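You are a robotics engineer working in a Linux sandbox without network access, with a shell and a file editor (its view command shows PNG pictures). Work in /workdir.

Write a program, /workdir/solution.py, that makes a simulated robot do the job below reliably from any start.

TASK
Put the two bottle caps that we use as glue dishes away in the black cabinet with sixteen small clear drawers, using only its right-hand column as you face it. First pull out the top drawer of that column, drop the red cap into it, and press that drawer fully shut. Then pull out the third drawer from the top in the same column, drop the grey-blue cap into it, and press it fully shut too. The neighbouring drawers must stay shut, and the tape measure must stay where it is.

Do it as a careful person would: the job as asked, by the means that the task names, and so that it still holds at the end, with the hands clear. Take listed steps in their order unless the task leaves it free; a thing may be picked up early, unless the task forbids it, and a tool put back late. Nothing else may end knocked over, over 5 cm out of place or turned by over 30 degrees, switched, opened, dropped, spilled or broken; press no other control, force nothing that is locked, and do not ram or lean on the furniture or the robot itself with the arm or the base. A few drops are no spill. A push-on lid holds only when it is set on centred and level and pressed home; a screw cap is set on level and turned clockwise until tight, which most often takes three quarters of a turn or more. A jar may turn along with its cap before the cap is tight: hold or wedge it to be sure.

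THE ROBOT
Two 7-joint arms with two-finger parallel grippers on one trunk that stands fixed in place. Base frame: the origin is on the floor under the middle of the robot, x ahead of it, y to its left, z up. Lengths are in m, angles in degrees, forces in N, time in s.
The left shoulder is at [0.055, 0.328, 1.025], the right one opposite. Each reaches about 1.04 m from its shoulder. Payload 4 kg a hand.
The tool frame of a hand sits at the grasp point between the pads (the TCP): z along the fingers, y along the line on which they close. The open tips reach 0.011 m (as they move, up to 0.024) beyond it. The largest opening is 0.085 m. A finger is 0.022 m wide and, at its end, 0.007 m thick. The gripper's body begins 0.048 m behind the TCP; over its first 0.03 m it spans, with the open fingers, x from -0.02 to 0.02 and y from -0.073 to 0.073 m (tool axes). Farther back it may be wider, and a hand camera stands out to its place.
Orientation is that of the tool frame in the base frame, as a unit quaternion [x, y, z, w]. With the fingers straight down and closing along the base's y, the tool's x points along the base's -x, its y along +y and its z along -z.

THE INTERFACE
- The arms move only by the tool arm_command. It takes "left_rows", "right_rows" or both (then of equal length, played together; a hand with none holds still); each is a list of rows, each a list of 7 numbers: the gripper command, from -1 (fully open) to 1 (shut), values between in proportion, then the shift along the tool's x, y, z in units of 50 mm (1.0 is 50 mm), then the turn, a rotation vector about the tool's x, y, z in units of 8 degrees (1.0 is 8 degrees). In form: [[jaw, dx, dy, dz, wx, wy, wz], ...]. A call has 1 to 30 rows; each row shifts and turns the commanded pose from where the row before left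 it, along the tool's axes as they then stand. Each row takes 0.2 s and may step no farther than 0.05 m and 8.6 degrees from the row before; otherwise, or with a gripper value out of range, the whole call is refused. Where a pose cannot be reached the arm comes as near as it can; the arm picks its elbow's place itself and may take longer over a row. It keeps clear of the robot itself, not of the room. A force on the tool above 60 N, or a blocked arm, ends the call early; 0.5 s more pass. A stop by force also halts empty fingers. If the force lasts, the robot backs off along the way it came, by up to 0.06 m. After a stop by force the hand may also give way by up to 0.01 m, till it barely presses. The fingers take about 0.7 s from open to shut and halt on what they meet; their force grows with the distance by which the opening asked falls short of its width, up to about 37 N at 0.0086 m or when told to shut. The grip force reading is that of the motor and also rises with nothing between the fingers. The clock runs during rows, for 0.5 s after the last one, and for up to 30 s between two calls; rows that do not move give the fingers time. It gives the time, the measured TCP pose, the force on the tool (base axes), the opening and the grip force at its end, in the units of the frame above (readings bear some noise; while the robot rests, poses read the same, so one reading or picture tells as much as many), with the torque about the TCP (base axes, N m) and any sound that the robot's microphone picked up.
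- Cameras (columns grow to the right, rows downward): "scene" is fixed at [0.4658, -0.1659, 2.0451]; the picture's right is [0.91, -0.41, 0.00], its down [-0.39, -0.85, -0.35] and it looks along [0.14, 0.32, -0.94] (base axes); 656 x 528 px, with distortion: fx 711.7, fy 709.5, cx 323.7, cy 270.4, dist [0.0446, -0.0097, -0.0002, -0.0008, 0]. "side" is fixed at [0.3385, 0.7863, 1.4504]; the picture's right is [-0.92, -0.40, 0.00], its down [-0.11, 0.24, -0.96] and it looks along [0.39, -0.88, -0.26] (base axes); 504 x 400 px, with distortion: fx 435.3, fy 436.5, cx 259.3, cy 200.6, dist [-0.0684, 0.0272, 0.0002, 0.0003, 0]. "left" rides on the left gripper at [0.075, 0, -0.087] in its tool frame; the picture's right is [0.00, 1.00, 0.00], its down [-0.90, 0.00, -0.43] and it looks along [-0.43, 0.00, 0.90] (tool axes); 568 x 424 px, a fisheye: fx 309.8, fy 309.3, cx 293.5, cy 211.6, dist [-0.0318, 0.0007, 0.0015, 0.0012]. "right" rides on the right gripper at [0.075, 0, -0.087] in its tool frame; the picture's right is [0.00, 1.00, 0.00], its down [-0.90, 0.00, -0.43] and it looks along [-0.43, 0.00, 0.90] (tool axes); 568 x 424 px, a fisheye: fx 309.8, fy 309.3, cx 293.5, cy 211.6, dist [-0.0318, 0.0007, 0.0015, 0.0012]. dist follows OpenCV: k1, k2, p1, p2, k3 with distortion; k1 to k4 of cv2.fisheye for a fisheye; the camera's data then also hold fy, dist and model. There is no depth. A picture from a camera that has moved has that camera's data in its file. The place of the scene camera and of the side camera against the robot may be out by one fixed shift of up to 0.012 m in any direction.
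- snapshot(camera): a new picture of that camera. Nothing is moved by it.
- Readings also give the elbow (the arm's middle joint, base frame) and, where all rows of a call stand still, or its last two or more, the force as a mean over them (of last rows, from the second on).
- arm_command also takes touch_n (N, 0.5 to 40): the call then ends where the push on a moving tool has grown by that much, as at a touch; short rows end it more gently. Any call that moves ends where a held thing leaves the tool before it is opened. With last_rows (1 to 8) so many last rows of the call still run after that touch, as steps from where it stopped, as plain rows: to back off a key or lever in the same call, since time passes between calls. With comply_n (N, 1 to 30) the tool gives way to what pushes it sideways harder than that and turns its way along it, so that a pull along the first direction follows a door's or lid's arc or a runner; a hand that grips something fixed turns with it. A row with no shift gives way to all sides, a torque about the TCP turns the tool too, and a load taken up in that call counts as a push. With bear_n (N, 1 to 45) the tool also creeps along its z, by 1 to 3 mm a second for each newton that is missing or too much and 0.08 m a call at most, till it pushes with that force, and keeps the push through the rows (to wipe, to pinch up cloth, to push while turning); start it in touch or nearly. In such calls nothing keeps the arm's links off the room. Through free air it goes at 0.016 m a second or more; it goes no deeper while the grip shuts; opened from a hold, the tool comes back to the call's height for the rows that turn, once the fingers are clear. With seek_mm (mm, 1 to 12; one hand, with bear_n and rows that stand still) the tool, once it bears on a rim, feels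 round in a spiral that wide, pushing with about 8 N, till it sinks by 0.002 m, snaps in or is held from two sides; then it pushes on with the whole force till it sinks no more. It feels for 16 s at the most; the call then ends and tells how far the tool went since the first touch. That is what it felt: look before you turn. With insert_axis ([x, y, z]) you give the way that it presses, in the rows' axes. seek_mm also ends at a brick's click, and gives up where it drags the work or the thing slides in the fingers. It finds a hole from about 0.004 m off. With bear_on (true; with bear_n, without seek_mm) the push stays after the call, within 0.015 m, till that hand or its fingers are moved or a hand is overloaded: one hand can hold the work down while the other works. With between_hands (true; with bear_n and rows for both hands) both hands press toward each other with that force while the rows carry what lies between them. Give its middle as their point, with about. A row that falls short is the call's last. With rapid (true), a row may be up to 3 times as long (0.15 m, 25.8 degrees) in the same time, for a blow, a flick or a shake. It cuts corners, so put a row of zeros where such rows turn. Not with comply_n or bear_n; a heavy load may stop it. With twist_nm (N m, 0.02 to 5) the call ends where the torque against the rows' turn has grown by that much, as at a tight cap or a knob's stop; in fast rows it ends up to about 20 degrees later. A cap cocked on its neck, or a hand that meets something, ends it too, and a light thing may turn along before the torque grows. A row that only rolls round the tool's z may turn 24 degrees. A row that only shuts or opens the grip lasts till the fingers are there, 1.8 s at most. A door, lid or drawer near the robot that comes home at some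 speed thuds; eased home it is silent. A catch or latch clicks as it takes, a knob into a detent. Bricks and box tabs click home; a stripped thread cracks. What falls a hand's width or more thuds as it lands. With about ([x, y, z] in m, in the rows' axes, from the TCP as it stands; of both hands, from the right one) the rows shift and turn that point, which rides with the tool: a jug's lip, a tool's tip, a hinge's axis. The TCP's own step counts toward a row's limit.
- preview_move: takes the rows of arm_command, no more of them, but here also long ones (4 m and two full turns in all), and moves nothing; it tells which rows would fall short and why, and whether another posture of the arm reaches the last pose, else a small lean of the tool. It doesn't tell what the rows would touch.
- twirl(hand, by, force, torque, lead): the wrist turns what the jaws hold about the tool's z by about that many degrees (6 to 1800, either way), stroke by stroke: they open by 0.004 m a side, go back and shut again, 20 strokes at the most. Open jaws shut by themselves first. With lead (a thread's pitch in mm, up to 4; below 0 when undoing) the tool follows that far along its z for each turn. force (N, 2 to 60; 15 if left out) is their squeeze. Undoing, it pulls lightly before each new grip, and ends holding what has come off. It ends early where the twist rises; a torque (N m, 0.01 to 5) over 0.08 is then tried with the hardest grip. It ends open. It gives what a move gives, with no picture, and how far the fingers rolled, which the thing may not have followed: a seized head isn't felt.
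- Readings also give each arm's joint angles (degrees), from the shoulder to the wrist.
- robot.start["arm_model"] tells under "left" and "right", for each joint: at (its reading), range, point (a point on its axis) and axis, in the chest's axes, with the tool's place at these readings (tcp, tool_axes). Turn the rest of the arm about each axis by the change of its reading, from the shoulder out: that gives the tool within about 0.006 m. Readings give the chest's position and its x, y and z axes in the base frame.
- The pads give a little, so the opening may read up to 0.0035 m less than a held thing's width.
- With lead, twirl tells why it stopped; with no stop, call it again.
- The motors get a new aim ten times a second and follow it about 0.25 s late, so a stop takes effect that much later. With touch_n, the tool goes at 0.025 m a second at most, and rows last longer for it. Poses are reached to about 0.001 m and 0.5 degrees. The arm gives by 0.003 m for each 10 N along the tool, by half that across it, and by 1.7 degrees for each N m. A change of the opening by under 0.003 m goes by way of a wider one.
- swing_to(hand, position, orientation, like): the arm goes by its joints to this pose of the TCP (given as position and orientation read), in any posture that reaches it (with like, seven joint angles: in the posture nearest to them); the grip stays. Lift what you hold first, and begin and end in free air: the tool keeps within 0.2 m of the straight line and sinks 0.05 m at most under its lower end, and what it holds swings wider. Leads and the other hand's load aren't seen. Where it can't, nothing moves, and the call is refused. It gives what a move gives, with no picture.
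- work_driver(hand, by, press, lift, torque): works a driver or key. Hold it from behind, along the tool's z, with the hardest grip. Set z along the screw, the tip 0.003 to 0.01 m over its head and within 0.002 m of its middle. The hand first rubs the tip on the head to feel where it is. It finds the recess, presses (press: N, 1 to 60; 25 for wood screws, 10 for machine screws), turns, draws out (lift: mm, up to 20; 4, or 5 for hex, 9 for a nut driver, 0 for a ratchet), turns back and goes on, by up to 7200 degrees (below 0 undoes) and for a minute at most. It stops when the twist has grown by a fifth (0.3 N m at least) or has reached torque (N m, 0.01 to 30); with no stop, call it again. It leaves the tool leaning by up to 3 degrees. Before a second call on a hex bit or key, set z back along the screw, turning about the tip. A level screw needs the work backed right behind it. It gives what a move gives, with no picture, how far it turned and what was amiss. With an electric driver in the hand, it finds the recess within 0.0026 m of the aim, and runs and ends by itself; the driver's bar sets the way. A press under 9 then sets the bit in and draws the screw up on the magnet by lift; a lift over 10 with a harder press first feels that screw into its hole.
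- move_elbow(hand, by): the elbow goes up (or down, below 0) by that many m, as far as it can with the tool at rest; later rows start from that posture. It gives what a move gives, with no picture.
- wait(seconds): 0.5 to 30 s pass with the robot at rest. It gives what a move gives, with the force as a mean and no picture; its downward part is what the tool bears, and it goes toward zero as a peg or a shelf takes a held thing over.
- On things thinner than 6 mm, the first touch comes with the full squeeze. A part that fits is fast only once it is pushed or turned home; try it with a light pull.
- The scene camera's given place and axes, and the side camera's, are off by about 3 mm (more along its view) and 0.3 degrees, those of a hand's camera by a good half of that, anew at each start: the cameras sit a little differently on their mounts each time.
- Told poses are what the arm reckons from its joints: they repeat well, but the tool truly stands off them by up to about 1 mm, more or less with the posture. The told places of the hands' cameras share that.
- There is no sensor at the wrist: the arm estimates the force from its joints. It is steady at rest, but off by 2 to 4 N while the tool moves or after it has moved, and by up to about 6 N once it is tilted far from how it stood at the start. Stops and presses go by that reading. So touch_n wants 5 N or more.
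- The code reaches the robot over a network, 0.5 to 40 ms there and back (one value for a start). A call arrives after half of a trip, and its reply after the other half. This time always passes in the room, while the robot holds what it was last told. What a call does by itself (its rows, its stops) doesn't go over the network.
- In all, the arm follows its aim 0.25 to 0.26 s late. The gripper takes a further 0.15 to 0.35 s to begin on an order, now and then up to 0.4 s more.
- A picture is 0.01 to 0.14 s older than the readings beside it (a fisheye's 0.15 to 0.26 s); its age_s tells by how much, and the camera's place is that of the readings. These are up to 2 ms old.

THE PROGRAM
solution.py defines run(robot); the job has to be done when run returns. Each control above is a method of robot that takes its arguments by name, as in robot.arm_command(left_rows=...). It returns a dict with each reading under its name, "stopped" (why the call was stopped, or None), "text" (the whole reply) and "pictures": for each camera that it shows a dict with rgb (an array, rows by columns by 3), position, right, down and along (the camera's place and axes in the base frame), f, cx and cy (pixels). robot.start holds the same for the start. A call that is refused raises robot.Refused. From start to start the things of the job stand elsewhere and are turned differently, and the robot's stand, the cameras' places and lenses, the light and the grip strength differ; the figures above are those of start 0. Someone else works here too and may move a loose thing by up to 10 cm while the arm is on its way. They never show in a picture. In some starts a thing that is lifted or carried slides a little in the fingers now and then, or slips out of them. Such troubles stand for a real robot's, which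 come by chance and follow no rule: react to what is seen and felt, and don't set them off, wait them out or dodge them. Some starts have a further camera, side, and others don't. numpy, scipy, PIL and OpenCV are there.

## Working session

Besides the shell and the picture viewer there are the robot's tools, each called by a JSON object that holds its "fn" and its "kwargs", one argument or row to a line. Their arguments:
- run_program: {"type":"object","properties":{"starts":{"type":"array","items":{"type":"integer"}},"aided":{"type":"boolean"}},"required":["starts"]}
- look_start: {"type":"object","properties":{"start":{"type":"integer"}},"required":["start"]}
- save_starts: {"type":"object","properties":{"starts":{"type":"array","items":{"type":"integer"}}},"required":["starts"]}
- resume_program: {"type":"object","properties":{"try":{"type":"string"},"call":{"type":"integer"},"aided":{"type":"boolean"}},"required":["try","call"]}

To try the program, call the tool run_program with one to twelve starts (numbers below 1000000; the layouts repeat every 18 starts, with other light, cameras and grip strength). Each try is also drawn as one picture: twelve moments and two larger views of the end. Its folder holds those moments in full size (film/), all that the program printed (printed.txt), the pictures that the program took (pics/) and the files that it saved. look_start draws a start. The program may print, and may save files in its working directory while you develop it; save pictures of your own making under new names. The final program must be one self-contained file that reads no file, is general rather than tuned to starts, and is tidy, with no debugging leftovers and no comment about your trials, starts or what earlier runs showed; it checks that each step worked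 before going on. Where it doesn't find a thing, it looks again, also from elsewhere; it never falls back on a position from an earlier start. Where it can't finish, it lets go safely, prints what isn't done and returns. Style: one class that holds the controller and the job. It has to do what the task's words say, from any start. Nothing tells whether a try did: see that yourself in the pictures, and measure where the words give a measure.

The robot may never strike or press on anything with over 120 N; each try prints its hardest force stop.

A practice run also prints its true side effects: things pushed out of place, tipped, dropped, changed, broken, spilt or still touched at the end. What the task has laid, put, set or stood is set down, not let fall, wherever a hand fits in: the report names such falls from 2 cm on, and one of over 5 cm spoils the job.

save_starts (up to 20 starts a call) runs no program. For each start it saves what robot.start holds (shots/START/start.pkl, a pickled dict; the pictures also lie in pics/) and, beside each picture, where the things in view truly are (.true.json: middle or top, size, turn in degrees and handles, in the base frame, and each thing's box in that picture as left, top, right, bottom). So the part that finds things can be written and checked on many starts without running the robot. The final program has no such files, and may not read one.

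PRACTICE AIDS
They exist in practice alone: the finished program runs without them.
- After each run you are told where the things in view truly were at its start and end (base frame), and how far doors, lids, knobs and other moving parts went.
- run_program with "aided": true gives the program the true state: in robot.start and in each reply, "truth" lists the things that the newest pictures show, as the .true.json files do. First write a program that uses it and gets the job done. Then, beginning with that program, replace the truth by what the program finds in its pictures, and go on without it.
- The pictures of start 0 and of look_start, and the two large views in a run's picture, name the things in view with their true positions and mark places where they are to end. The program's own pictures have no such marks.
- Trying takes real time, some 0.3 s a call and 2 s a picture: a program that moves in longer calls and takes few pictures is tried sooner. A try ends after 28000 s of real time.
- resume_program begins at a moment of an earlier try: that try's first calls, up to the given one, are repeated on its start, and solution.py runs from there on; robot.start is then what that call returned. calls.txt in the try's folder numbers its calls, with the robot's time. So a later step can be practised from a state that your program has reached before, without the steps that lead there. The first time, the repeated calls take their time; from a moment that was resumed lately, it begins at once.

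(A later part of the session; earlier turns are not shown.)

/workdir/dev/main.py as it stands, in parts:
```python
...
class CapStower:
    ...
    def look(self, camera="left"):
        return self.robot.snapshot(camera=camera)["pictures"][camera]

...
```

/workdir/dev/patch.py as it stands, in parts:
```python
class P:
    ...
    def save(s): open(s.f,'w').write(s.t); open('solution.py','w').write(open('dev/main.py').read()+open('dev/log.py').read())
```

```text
truly, at the start (base frame, m): top right small parts cabinet drawer middle [0.652, 0.175, 1.128], slid to 0.0 (shut 0.0, open 0.125); bottle cap middle [0.456, -0.083, 0.886], turned -108.0 degrees; top right small parts cabinet drawer inside top [0.654, 0.175, 1.111], turned -90.0 degrees; third right small parts cabinet drawer middle [0.652, 0.175, 0.982], slid to 0.0 (shut 0.0, open 0.125); bottle cap middle [0.341, -0.021, 0.886], turned 78.0 degrees; third right small parts cabinet drawer inside top [0.654, 0.175, 0.965], turned -90.0 degrees; second right small parts cabinet drawer middle [0.652, 0.175, 1.055], slid to 0.0 (shut 0.0, open 0.125); top second small parts cabinet drawer middle [0.652, 0.369, 1.128], slid to 0.0 (shut 0.0, open 0.125); top third small parts cabinet drawer middle [0.652, 0.272, 1.128], slid to 0.0 (shut 0.0, open 0.125); second second small parts cabinet drawer middle [0.652, 0.369, 1.055], slid to 0.0 (shut 0.0, open 0.125); second third small parts cabinet drawer middle [0.652, 0.272, 1.055], slid to 0.0 (shut 0.0, open 0.125); top left small parts cabinet drawer middle [0.652, 0.466, 1.128], slid to 0.0 (shut 0.0, open 0.125); second left small parts cabinet drawer middle [0.652, 0.466, 1.055], slid to 0.0 (shut 0.0, open 0.125); third second small parts cabinet drawer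 middle [0.652, 0.369, 0.982], slid to 0.0 (shut 0.0, open 0.125); third third small parts cabinet drawer middle [0.652, 0.272, 0.982], slid to 0.0 (shut 0.0, open 0.125); third left small parts cabinet drawer middle [0.652, 0.466, 0.982], slid to 0.0 (shut 0.0, open 0.125)
truly, at the end (base frame, m): top right small parts cabinet drawer middle [0.652, 0.175, 1.128], slid to -0.0 (shut 0.0, open 0.125); bottle cap middle [0.624, 0.174, 1.117], turned -104.0 degrees; top right small parts cabinet drawer inside top [0.654, 0.175, 1.111], turned -90.0 degrees; third right small parts cabinet drawer middle [0.652, 0.175, 0.982], slid to -0.0 (shut 0.0, open 0.125); bottle cap middle [0.626, 0.174, 0.971], turned 103.0 degrees; second right small parts cabinet drawer middle [0.652, 0.175, 1.055], slid to 0.0 (shut 0.0, open 0.125); top third small parts cabinet drawer middle [0.652, 0.272, 1.128], slid to 0.0 (shut 0.0, open 0.125); second third small parts cabinet drawer middle [0.652, 0.272, 1.055], slid to 0.0 (shut 0.0, open 0.125); top second small parts cabinet drawer middle [0.652, 0.369, 1.128], slid to 0.0 (shut 0.0, open 0.125); third third small parts cabinet drawer middle [0.652, 0.272, 0.982], slid to 0.0 (shut 0.0, open 0.125); second second small parts cabinet drawer middle [0.652, 0.369, 1.055], slid to 0.0 (shut 0.0, open 0.125); bottom right small parts cabinet drawer middle [0.652, 0.175, 0.909], slid to 0.0 (shut 0.0, open 0.125); bottom third small parts cabinet drawer middle [0.652, 0.272, 0.909], slid to 0.0 (shut 0.0, open 0.125); third second small parts cabinet drawer middle [0.652, 0.369, 0.982], slid to 0.0 (shut 0.0, open 0.125); top chest drawer middle [0.455, 0.14, 0.749], slid to 0.0 (shut 0.0, open 0.343)
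truly, parts that move: top right small parts cabinet drawer slides from 0 (shut) to 125 (open) mm: 0 at the start, 0 to 118.8 on the way, -0 at the end; third right small parts cabinet drawer slides from 0 (shut) to 125 (open) mm: 0 at the start, 0 to 119.7 on the way, -0 at the end; second right small parts cabinet drawer slides from 0 (shut) to 125 (open) mm: 0 at the start, 0 to 0 on the way, 0 at the end; top second small parts cabinet drawer slides from 0 (shut) to 125 (open) mm: 0 at the start, 0 to 0 on the way, 0 at the end; top third small parts cabinet drawer slides from 0 (shut) to 125 (open) mm: 0 at the start, 0 to 0 on the way, 0 at the end; second second small parts cabinet drawer slides from 0 (shut) to 125 (open) mm: 0 at the start, 0 to 0 on the way, 0 at the end; second third small parts cabinet drawer slides from 0 (shut) to 125 (open) mm: 0 at the start, 0 to 0 on the way, 0 at the end; top left small parts cabinet drawer slides from 0 (shut) to 125 (open) mm: 0 at the start, 0 to 0 on the way, 0 at the end
The top drawer is out by 118 mm.
The red cap lies in the top drawer.
The top drawer is shut.
The third drawer is out by 119 mm.
The grey-blue cap lies in the third drawer.
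The third drawer is shut.
Done: both caps are in their drawers, and the drawers are shut.

start 2018: the program ran to its end; ended at 134 s after 79 calls; force stops 0; side effects: none; picture: runs/018_start2018/film.png
truly, at the start (base frame, m): top right small parts cabinet drawer middle [0.852, 0.175, 1.128], slid to 0.0 (shut 0.0, open 0.125); bottle cap middle [0.538, -0.08, 0.886], turned -168.0 degrees; third right small parts cabinet drawer middle [0.852, 0.175, 0.982], slid to 0.0 (shut 0.0, open 0.125); bottle cap middle [0.567, 0.021, 0.886], turned 143.0 degrees; second right small parts cabinet drawer middle [0.852, 0.175, 1.055], slid to 0.0 (shut 0.0, open 0.125)
truly, at the end (base frame, m): top right small parts cabinet drawer middle [0.852, 0.175, 1.128], slid to -0.0 (shut 0.0, open 0.125); bottle cap middle [0.825, 0.173, 1.117], turned -160.0 degrees; top right small parts cabinet drawer inside top [0.854, 0.175, 1.111], turned -90.0 degrees; third right small parts cabinet drawer middle [0.852, 0.175, 0.982], slid to -0.0 (shut 0.0, open 0.125); bottle cap middle [0.822, 0.174, 0.971], turned 139.0 degrees; second right small parts cabinet drawer middle [0.852, 0.175, 1.055], slid to 0.0 (shut 0.0, open 0.125); top third small parts cabinet drawer middle [0.852, 0.272, 1.128], slid to 0.0 (shut 0.0, open 0.125); second third small parts cabinet drawer middle [0.852, 0.272, 1.055], slid to 0.0 (shut 0.0, open 0.125); top second small parts cabinet drawer middle [0.852, 0.369, 1.128], slid to 0.0 (shut 0.0, open 0.125); third third small parts cabinet drawer middle [0.852, 0.272, 0.982], slid to 0.0 (shut 0.0, open 0.125); second second small parts cabinet drawer middle [0.852, 0.369, 1.055], slid to 0.0 (shut 0.0, open 0.125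); bottom right small parts cabinet drawer middle [0.852, 0.175, 0.909], slid to 0.0 (shut 0.0, open 0.125); bottom third small parts cabinet drawer middle [0.852, 0.272, 0.909], slid to 0.0 (shut 0.0, open 0.125); third second small parts cabinet drawer middle [0.852, 0.369, 0.982], slid to 0.0 (shut 0.0, open 0.125); top chest drawer middle [0.655, 0.14, 0.749], slid to 0.0 (shut 0.0, open 0.343)
truly, parts that move: top right small parts cabinet drawer slides from 0 (shut) to 125 (open) mm: 0 at the start, 0 to 119.7 on the way, -0 at the end; third right small parts cabinet drawer slides from 0 (shut) to 125 (open) mm: 0 at the start, 0 to 119.3 on the way, -0 at the end; second right small parts cabinet drawer slides from 0 (shut) to 125 (open) mm: 0 at the start, 0 to 0 on the way, 0 at the end; top third small parts cabinet drawer slides from 0 (shut) to 125 (open) mm: 0 at the start, 0 to 0 on the way, 0 at the end; second third small parts cabinet drawer slides from 0 (shut) to 125 (open) mm: 0 at the start, 0 to 0 on the way, 0 at the end; third third small parts cabinet drawer slides from 0 (shut) to 125 (open) mm: 0 at the start, 0 to 0 on the way, 0 at the end; top second small parts cabinet drawer slides from 0 (shut) to 125 (open) mm: 0 at the start, 0 to 0 on the way, 0 at the end; second second small parts cabinet drawer slides from 0 (shut) to 125 (open) mm: 0 at the start, 0 to 0 on the way, 0 at the end
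The top drawer is out by 120 mm.
The red cap lies in the top drawer.
The top drawer is shut.
The third drawer is out by 119 mm.
The grey-blue cap lies in the third drawer.
The third drawer is shut.
Done: both caps are in their drawers, and the drawers are shut.

start 2019: the program ran to its end; ended at 184 s after 112 calls; force stops 0; side effects: none; picture: runs/018_start2019/film.png
truly, at the start (base frame, m): top right small parts cabinet drawer middle [0.702, 0.125, 1.128], slid to 0.0 (shut 0.0, open 0.125); bottle cap middle [0.514, -0.134, 0.886], turned -25.0 degrees; top right small parts cabinet drawer inside top [0.704, 0.125, 1.111], turned -90.0 degrees; third right small parts cabinet drawer middle [0.702, 0.125, 0.982], slid to 0.0 (shut 0.0, open 0.125); bottle cap middle [0.407, -0.092, 0.886], turned 139.0 degrees; third right small parts cabinet drawer inside top [0.704, 0.125, 0.965], turned -90.0 degrees; second right small parts cabinet drawer middle [0.702, 0.125, 1.055], slid to 0.0 (shut 0.0, open 0.125); top second small parts cabinet drawer middle [0.702, 0.319, 1.128], slid to 0.0 (shut 0.0, open 0.125); second second small parts cabinet drawer middle [0.702, 0.319, 1.055], slid to 0.0 (shut 0.0, open 0.125); top left small parts cabinet drawer middle [0.702, 0.416, 1.128], slid to 0.0 (shut 0.0, open 0.125); second left small parts cabinet drawer middle [0.702, 0.416, 1.055], slid to 0.0 (shut 0.0, open 0.125); top third small parts cabinet drawer middle [0.702, 0.222, 1.128], slid to 0.0 (shut 0.0, open 0.125); second third small parts cabinet drawer middle [0.702, 0.222, 1.055], slid to 0.0 (shut 0.0, open 0.125); third second small parts cabinet drawer middle [0.702, 0.319, 0.982], slid to 0.0 (shut 0.0, open 0.125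); third left small parts cabinet drawer middle [0.702, 0.416, 0.982], slid to 0.0 (shut 0.0, open 0.125); third third small parts cabinet drawer middle [0.702, 0.222, 0.982], slid to 0.0 (shut 0.0, open 0.125)
truly, at the end (base frame, m): top right small parts cabinet drawer middle [0.702, 0.125, 1.128], slid to -0.0 (shut 0.0, open 0.125); bottle cap middle [0.677, 0.123, 1.117], turned -93.0 degrees; top right small parts cabinet drawer inside top [0.704, 0.125, 1.111], turned -90.0 degrees; third right small parts cabinet drawer middle [0.702, 0.125, 0.982], slid to -0.0 (shut 0.0, open 0.125); bottle cap middle [0.671, 0.123, 0.971], turned 147.0 degrees; second right small parts cabinet drawer middle [0.702, 0.125, 1.055], slid to 0.0 (shut 0.0, open 0.125); top third small parts cabinet drawer middle [0.702, 0.222, 1.128], slid to 0.0 (shut 0.0, open 0.125); second third small parts cabinet drawer middle [0.702, 0.222, 1.055], slid to 0.0 (shut 0.0, open 0.125); top second small parts cabinet drawer middle [0.702, 0.319, 1.128], slid to 0.0 (shut 0.0, open 0.125); third third small parts cabinet drawer middle [0.702, 0.222, 0.982], slid to 0.0 (shut 0.0, open 0.125); tape measure middle [0.632, -0.07, 0.913], turned -120.0 degrees; second second small parts cabinet drawer middle [0.702, 0.319, 1.055], slid to 0.0 (shut 0.0, open 0.125); bottom right small parts cabinet drawer middle [0.702, 0.125, 0.909], slid to 0.0 (shut 0.0, open 0.125); bottom third small parts cabinet drawer middle [0.702, 0.222, 0.909], slid to 0.0 (shut 0.0, open 0.125); third second small parts cabinet drawer middle [0.702, 0.319, 0.982], slid to 0.0 (shut 0.0, open 0.125); top chest drawer middle [0.505, 0.09, 0.749], slid to 0.0 (shut 0.0, open 0.343)
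truly, parts that move: top right small parts cabinet drawer slides from 0 (shut) to 125 (open) mm: 0 at the start, 0 to 119.1 on the way, -0 at the end; third right small parts cabinet drawer slides from 0 (shut) to 125 (open) mm: 0 at the start, 0 to 119.1 on the way, -0 at the end; second right small parts cabinet drawer slides from 0 (shut) to 125 (open) mm: 0 at the start, 0 to 0 on the way, 0 at the end; top second small parts cabinet drawer slides from 0 (shut) to 125 (open) mm: 0 at the start, 0 to 0 on the way, 0 at the end; second second small parts cabinet drawer slides from 0 (shut) to 125 (open) mm: 0 at the start, 0 to 0 on the way, 0 at the end; top left small parts cabinet drawer slides from 0 (shut) to 125 (open) mm: 0 at the start, 0 to 0 on the way, 0 at the end; second left small parts cabinet drawer slides from 0 (shut) to 125 (open) mm: 0 at the start, 0 to 0 on the way, 0 at the end; top third small parts cabinet drawer slides from 0 (shut) to 125 (open) mm: 0 at the start, 0 to 0 on the way, 0 at the end
The top drawer is out by 118 mm.
The cap has slipped out of the fingers.
The red cap lies in the top drawer.
The top drawer is shut.
The third drawer is out by 120 mm.
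The cap has slipped out of the fingers.
The grey-blue cap lies in the third drawer.
The third drawer is shut.
Done: both caps are in their drawers, and the drawers are shut.

start 2020: the program ran to its end; ended at 182 s after 110 calls; force stops 0; side effects: none; picture: runs/018_start2020/film.png
truly, at the start (base frame, m): top right small parts cabinet drawer middle [0.752, 0.075, 1.128], slid to 0.0 (shut 0.0, open 0.125); bottle cap middle [0.55, -0.242, 0.886], turned -25.0 degrees; top right small parts cabinet drawer inside top [0.754, 0.075, 1.111], turned -90.0 degrees; third right small parts cabinet drawer middle [0.752, 0.075, 0.982], slid to 0.0 (shut 0.0, open 0.125); bottle cap middle [0.489, -0.082, 0.886], turned -158.0 degrees; second right small parts cabinet drawer middle [0.752, 0.075, 1.055], slid to 0.0 (shut 0.0, open 0.125); top left small parts cabinet drawer middle [0.752, 0.366, 1.128], slid to 0.0 (shut 0.0, open 0.125); top second small parts cabinet drawer middle [0.752, 0.269, 1.128], slid to 0.0 (shut 0.0, open 0.125); second left small parts cabinet drawer middle [0.752, 0.366, 1.055], slid to 0.0 (shut 0.0, open 0.125); second second small parts cabinet drawer middle [0.752, 0.269, 1.055], slid to 0.0 (shut 0.0, open 0.125); third left small parts cabinet drawer middle [0.752, 0.366, 0.982], slid to 0.0 (shut 0.0, open 0.125); third second small parts cabinet drawer middle [0.752, 0.269, 0.982], slid to 0.0 (shut 0.0, open 0.125); top third small parts cabinet drawer middle [0.752, 0.172, 1.128], slid to 0.0 (shut 0.0, open 0.125); second third small parts cabinet drawer middle [0.752, 0.172, 1.055], slid to 0.0 (shut 0.0, open 0.125); dust mask middle [0.567, 0.59, 0.832], turned -110.0 degrees; third third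 small parts cabinet drawer middle [0.752, 0.172, 0.982], slid to 0.0 (shut 0.0, open 0.125)
truly, at the end (base frame, m): top right small parts cabinet drawer middle [0.752, 0.075, 1.128], slid to -0.0 (shut 0.0, open 0.125); bottle cap middle [0.723, 0.074, 1.117], turned -9.0 degrees; top right small parts cabinet drawer inside top [0.754, 0.075, 1.111], turned -90.0 degrees; third right small parts cabinet drawer middle [0.752, 0.075, 0.982], slid to -0.0 (shut 0.0, open 0.125); bottle cap middle [0.715, 0.074, 0.971], turned 157.0 degrees; second right small parts cabinet drawer middle [0.752, 0.075, 1.055], slid to 0.0 (shut 0.0, open 0.125); top third small parts cabinet drawer middle [0.752, 0.172, 1.128], slid to 0.0 (shut 0.0, open 0.125); second third small parts cabinet drawer middle [0.752, 0.172, 1.055], slid to 0.0 (shut 0.0, open 0.125); top second small parts cabinet drawer middle [0.752, 0.269, 1.128], slid to 0.0 (shut 0.0, open 0.125); third third small parts cabinet drawer middle [0.752, 0.172, 0.982], slid to 0.0 (shut 0.0, open 0.125); second second small parts cabinet drawer middle [0.752, 0.269, 1.055], slid to 0.0 (shut 0.0, open 0.125); bottom right small parts cabinet drawer middle [0.752, 0.075, 0.909], slid to 0.0 (shut 0.0, open 0.125); bottom third small parts cabinet drawer middle [0.752, 0.172, 0.909], slid to 0.0 (shut 0.0, open 0.125); third second small parts cabinet drawer middle [0.752, 0.269, 0.982], slid to 0.0 (shut 0.0, open 0.125); top chest drawer middle [0.555, 0.04, 0.749], slid to 0.0 (shut 0.0, open 0.343); tape measure middle [0.727, -0.167, 0.913], turned -120.0 degrees
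truly, parts that move: top right small parts cabinet drawer slides from 0 (shut) to 125 (open) mm: 0 at the start, 0 to 118.4 on the way, -0 at the end; third right small parts cabinet drawer slides from 0 (shut) to 125 (open) mm: 0 at the start, 0 to 118.2 on the way, -0 at the end; second right small parts cabinet drawer slides from 0 (shut) to 125 (open) mm: 0 at the start, 0 to 0 on the way, 0 at the end; top left small parts cabinet drawer slides from 0 (shut) to 125 (open) mm: 0 at the start, 0 to 0 on the way, 0 at the end; top second small parts cabinet drawer slides from 0 (shut) to 125 (open) mm: 0 at the start, 0 to 0 on the way, 0 at the end; second left small parts cabinet drawer slides from 0 (shut) to 125 (open) mm: 0 at the start, 0 to 0 on the way, 0 at the end; second second small parts cabinet drawer slides from 0 (shut) to 125 (open) mm: 0 at the start, 0 to 0 on the way, 0 at the end; third left small parts cabinet drawer slides from 0 (shut) to 125 (open) mm: 0 at the start, 0 to 0 on the way, 0 at the end
The top drawer is out by 119 mm.
The red cap lies in the top drawer.
The top drawer is shut.
The third drawer is out by 119 mm.
The cap has slipped out of the fingers.
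The cap has slipped out of the fingers.
The grey-blue cap lies in the third drawer.
The third drawer is shut.
Done: both caps are in their drawers, and the drawers are shut.
```

```bash
cd /workdir && md5sum solution.py dev/main.py && for s in 2014 2019 2020; do echo $s $(sed -n '29,36p' runs/018_start$s/calls.txt | sed 's/arm_command/mv/;s/snapshot/pic/' | tr '\n' ';'); done; python3 - <<'EOF'
from PIL import Image
a=[Image.open(f'runs/018_start{s}/film.png').convert('RGB') for s in (2014,2020)]
a=[i.resize((int(i.width*.72),int(i.height*.72)),Image.LANCZOS) for i in a]
o=Image.new('RGB',(a[0].width*2,a[0].height)); o.paste(a[0],(0,0)); o.paste(a[1],(a[0].width,0)); o.save('/tmp/t.png')
EOF
```

```text
58045e942b601d6d40c66e9e66cf0b72  solution.py
58045e942b601d6d40c66e9e66cf0b72  dev/main.py
2014 29 51.9 s mv;30 53.4 s mv;31 55.8 s mv;32 57.5 s mv;33 59.0 s mv;34 60.5 s mv;35 60.5 s pic;36 62.4 s mv;
2019 29 50.9 s mv;30 52.4 s mv;31 54.6 s mv;32 56.1 s mv;33 59.7 s mv;34 61.4 s mv;35 61.5 s pic;36 62.7 s mv;
2020 29 51.6 s mv;30 53.5 s mv;31 56.3 s mv;32 57.9 s mv;33 60.1 s mv;34 62.8 s mv;35 64.2 s mv;36 65.5 s mv;
```

View /tmp/t.png

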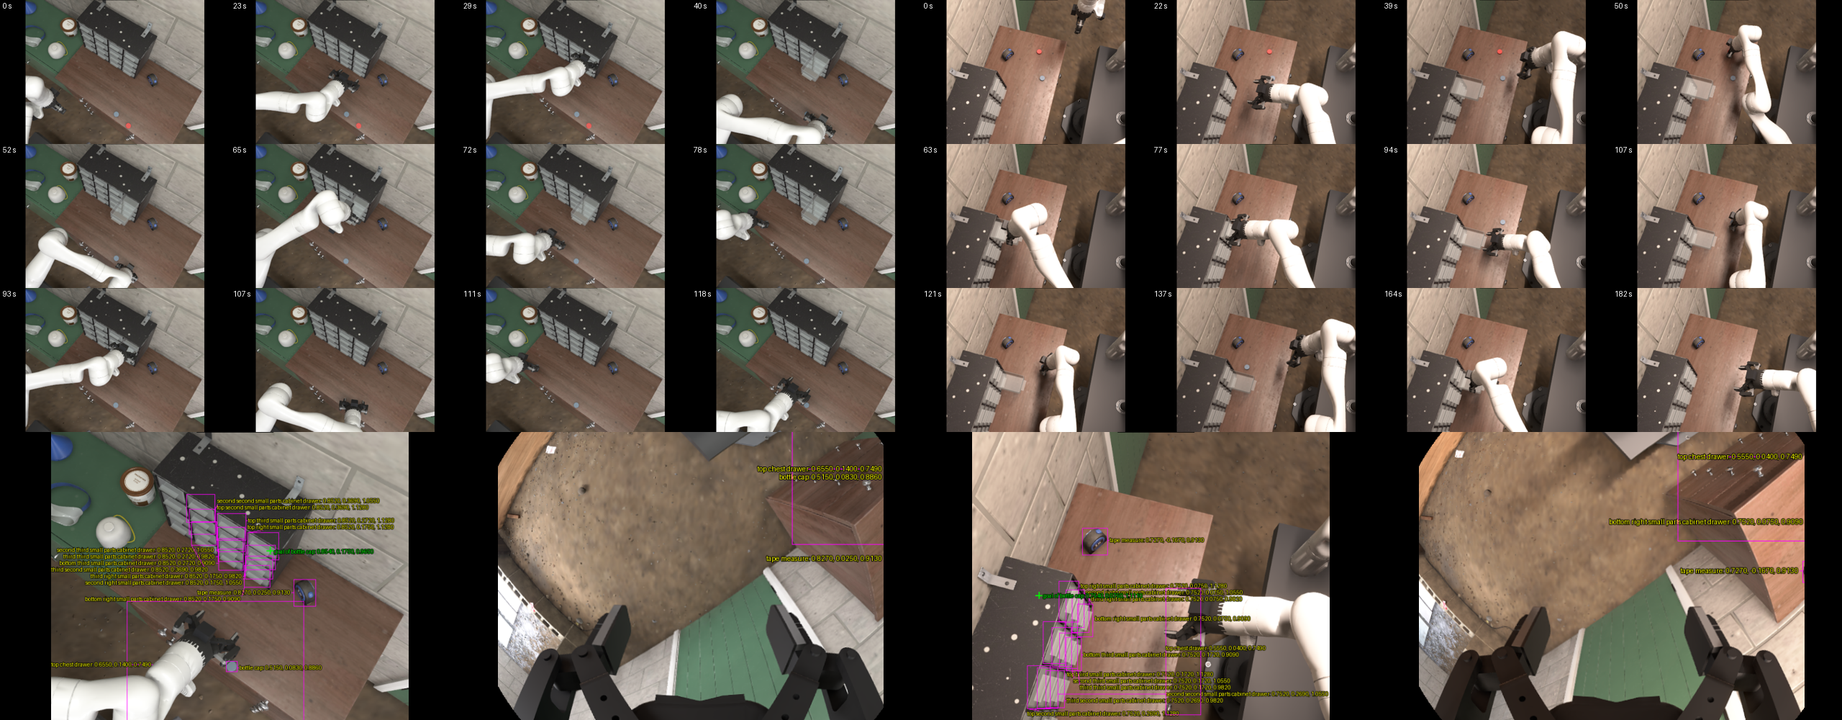

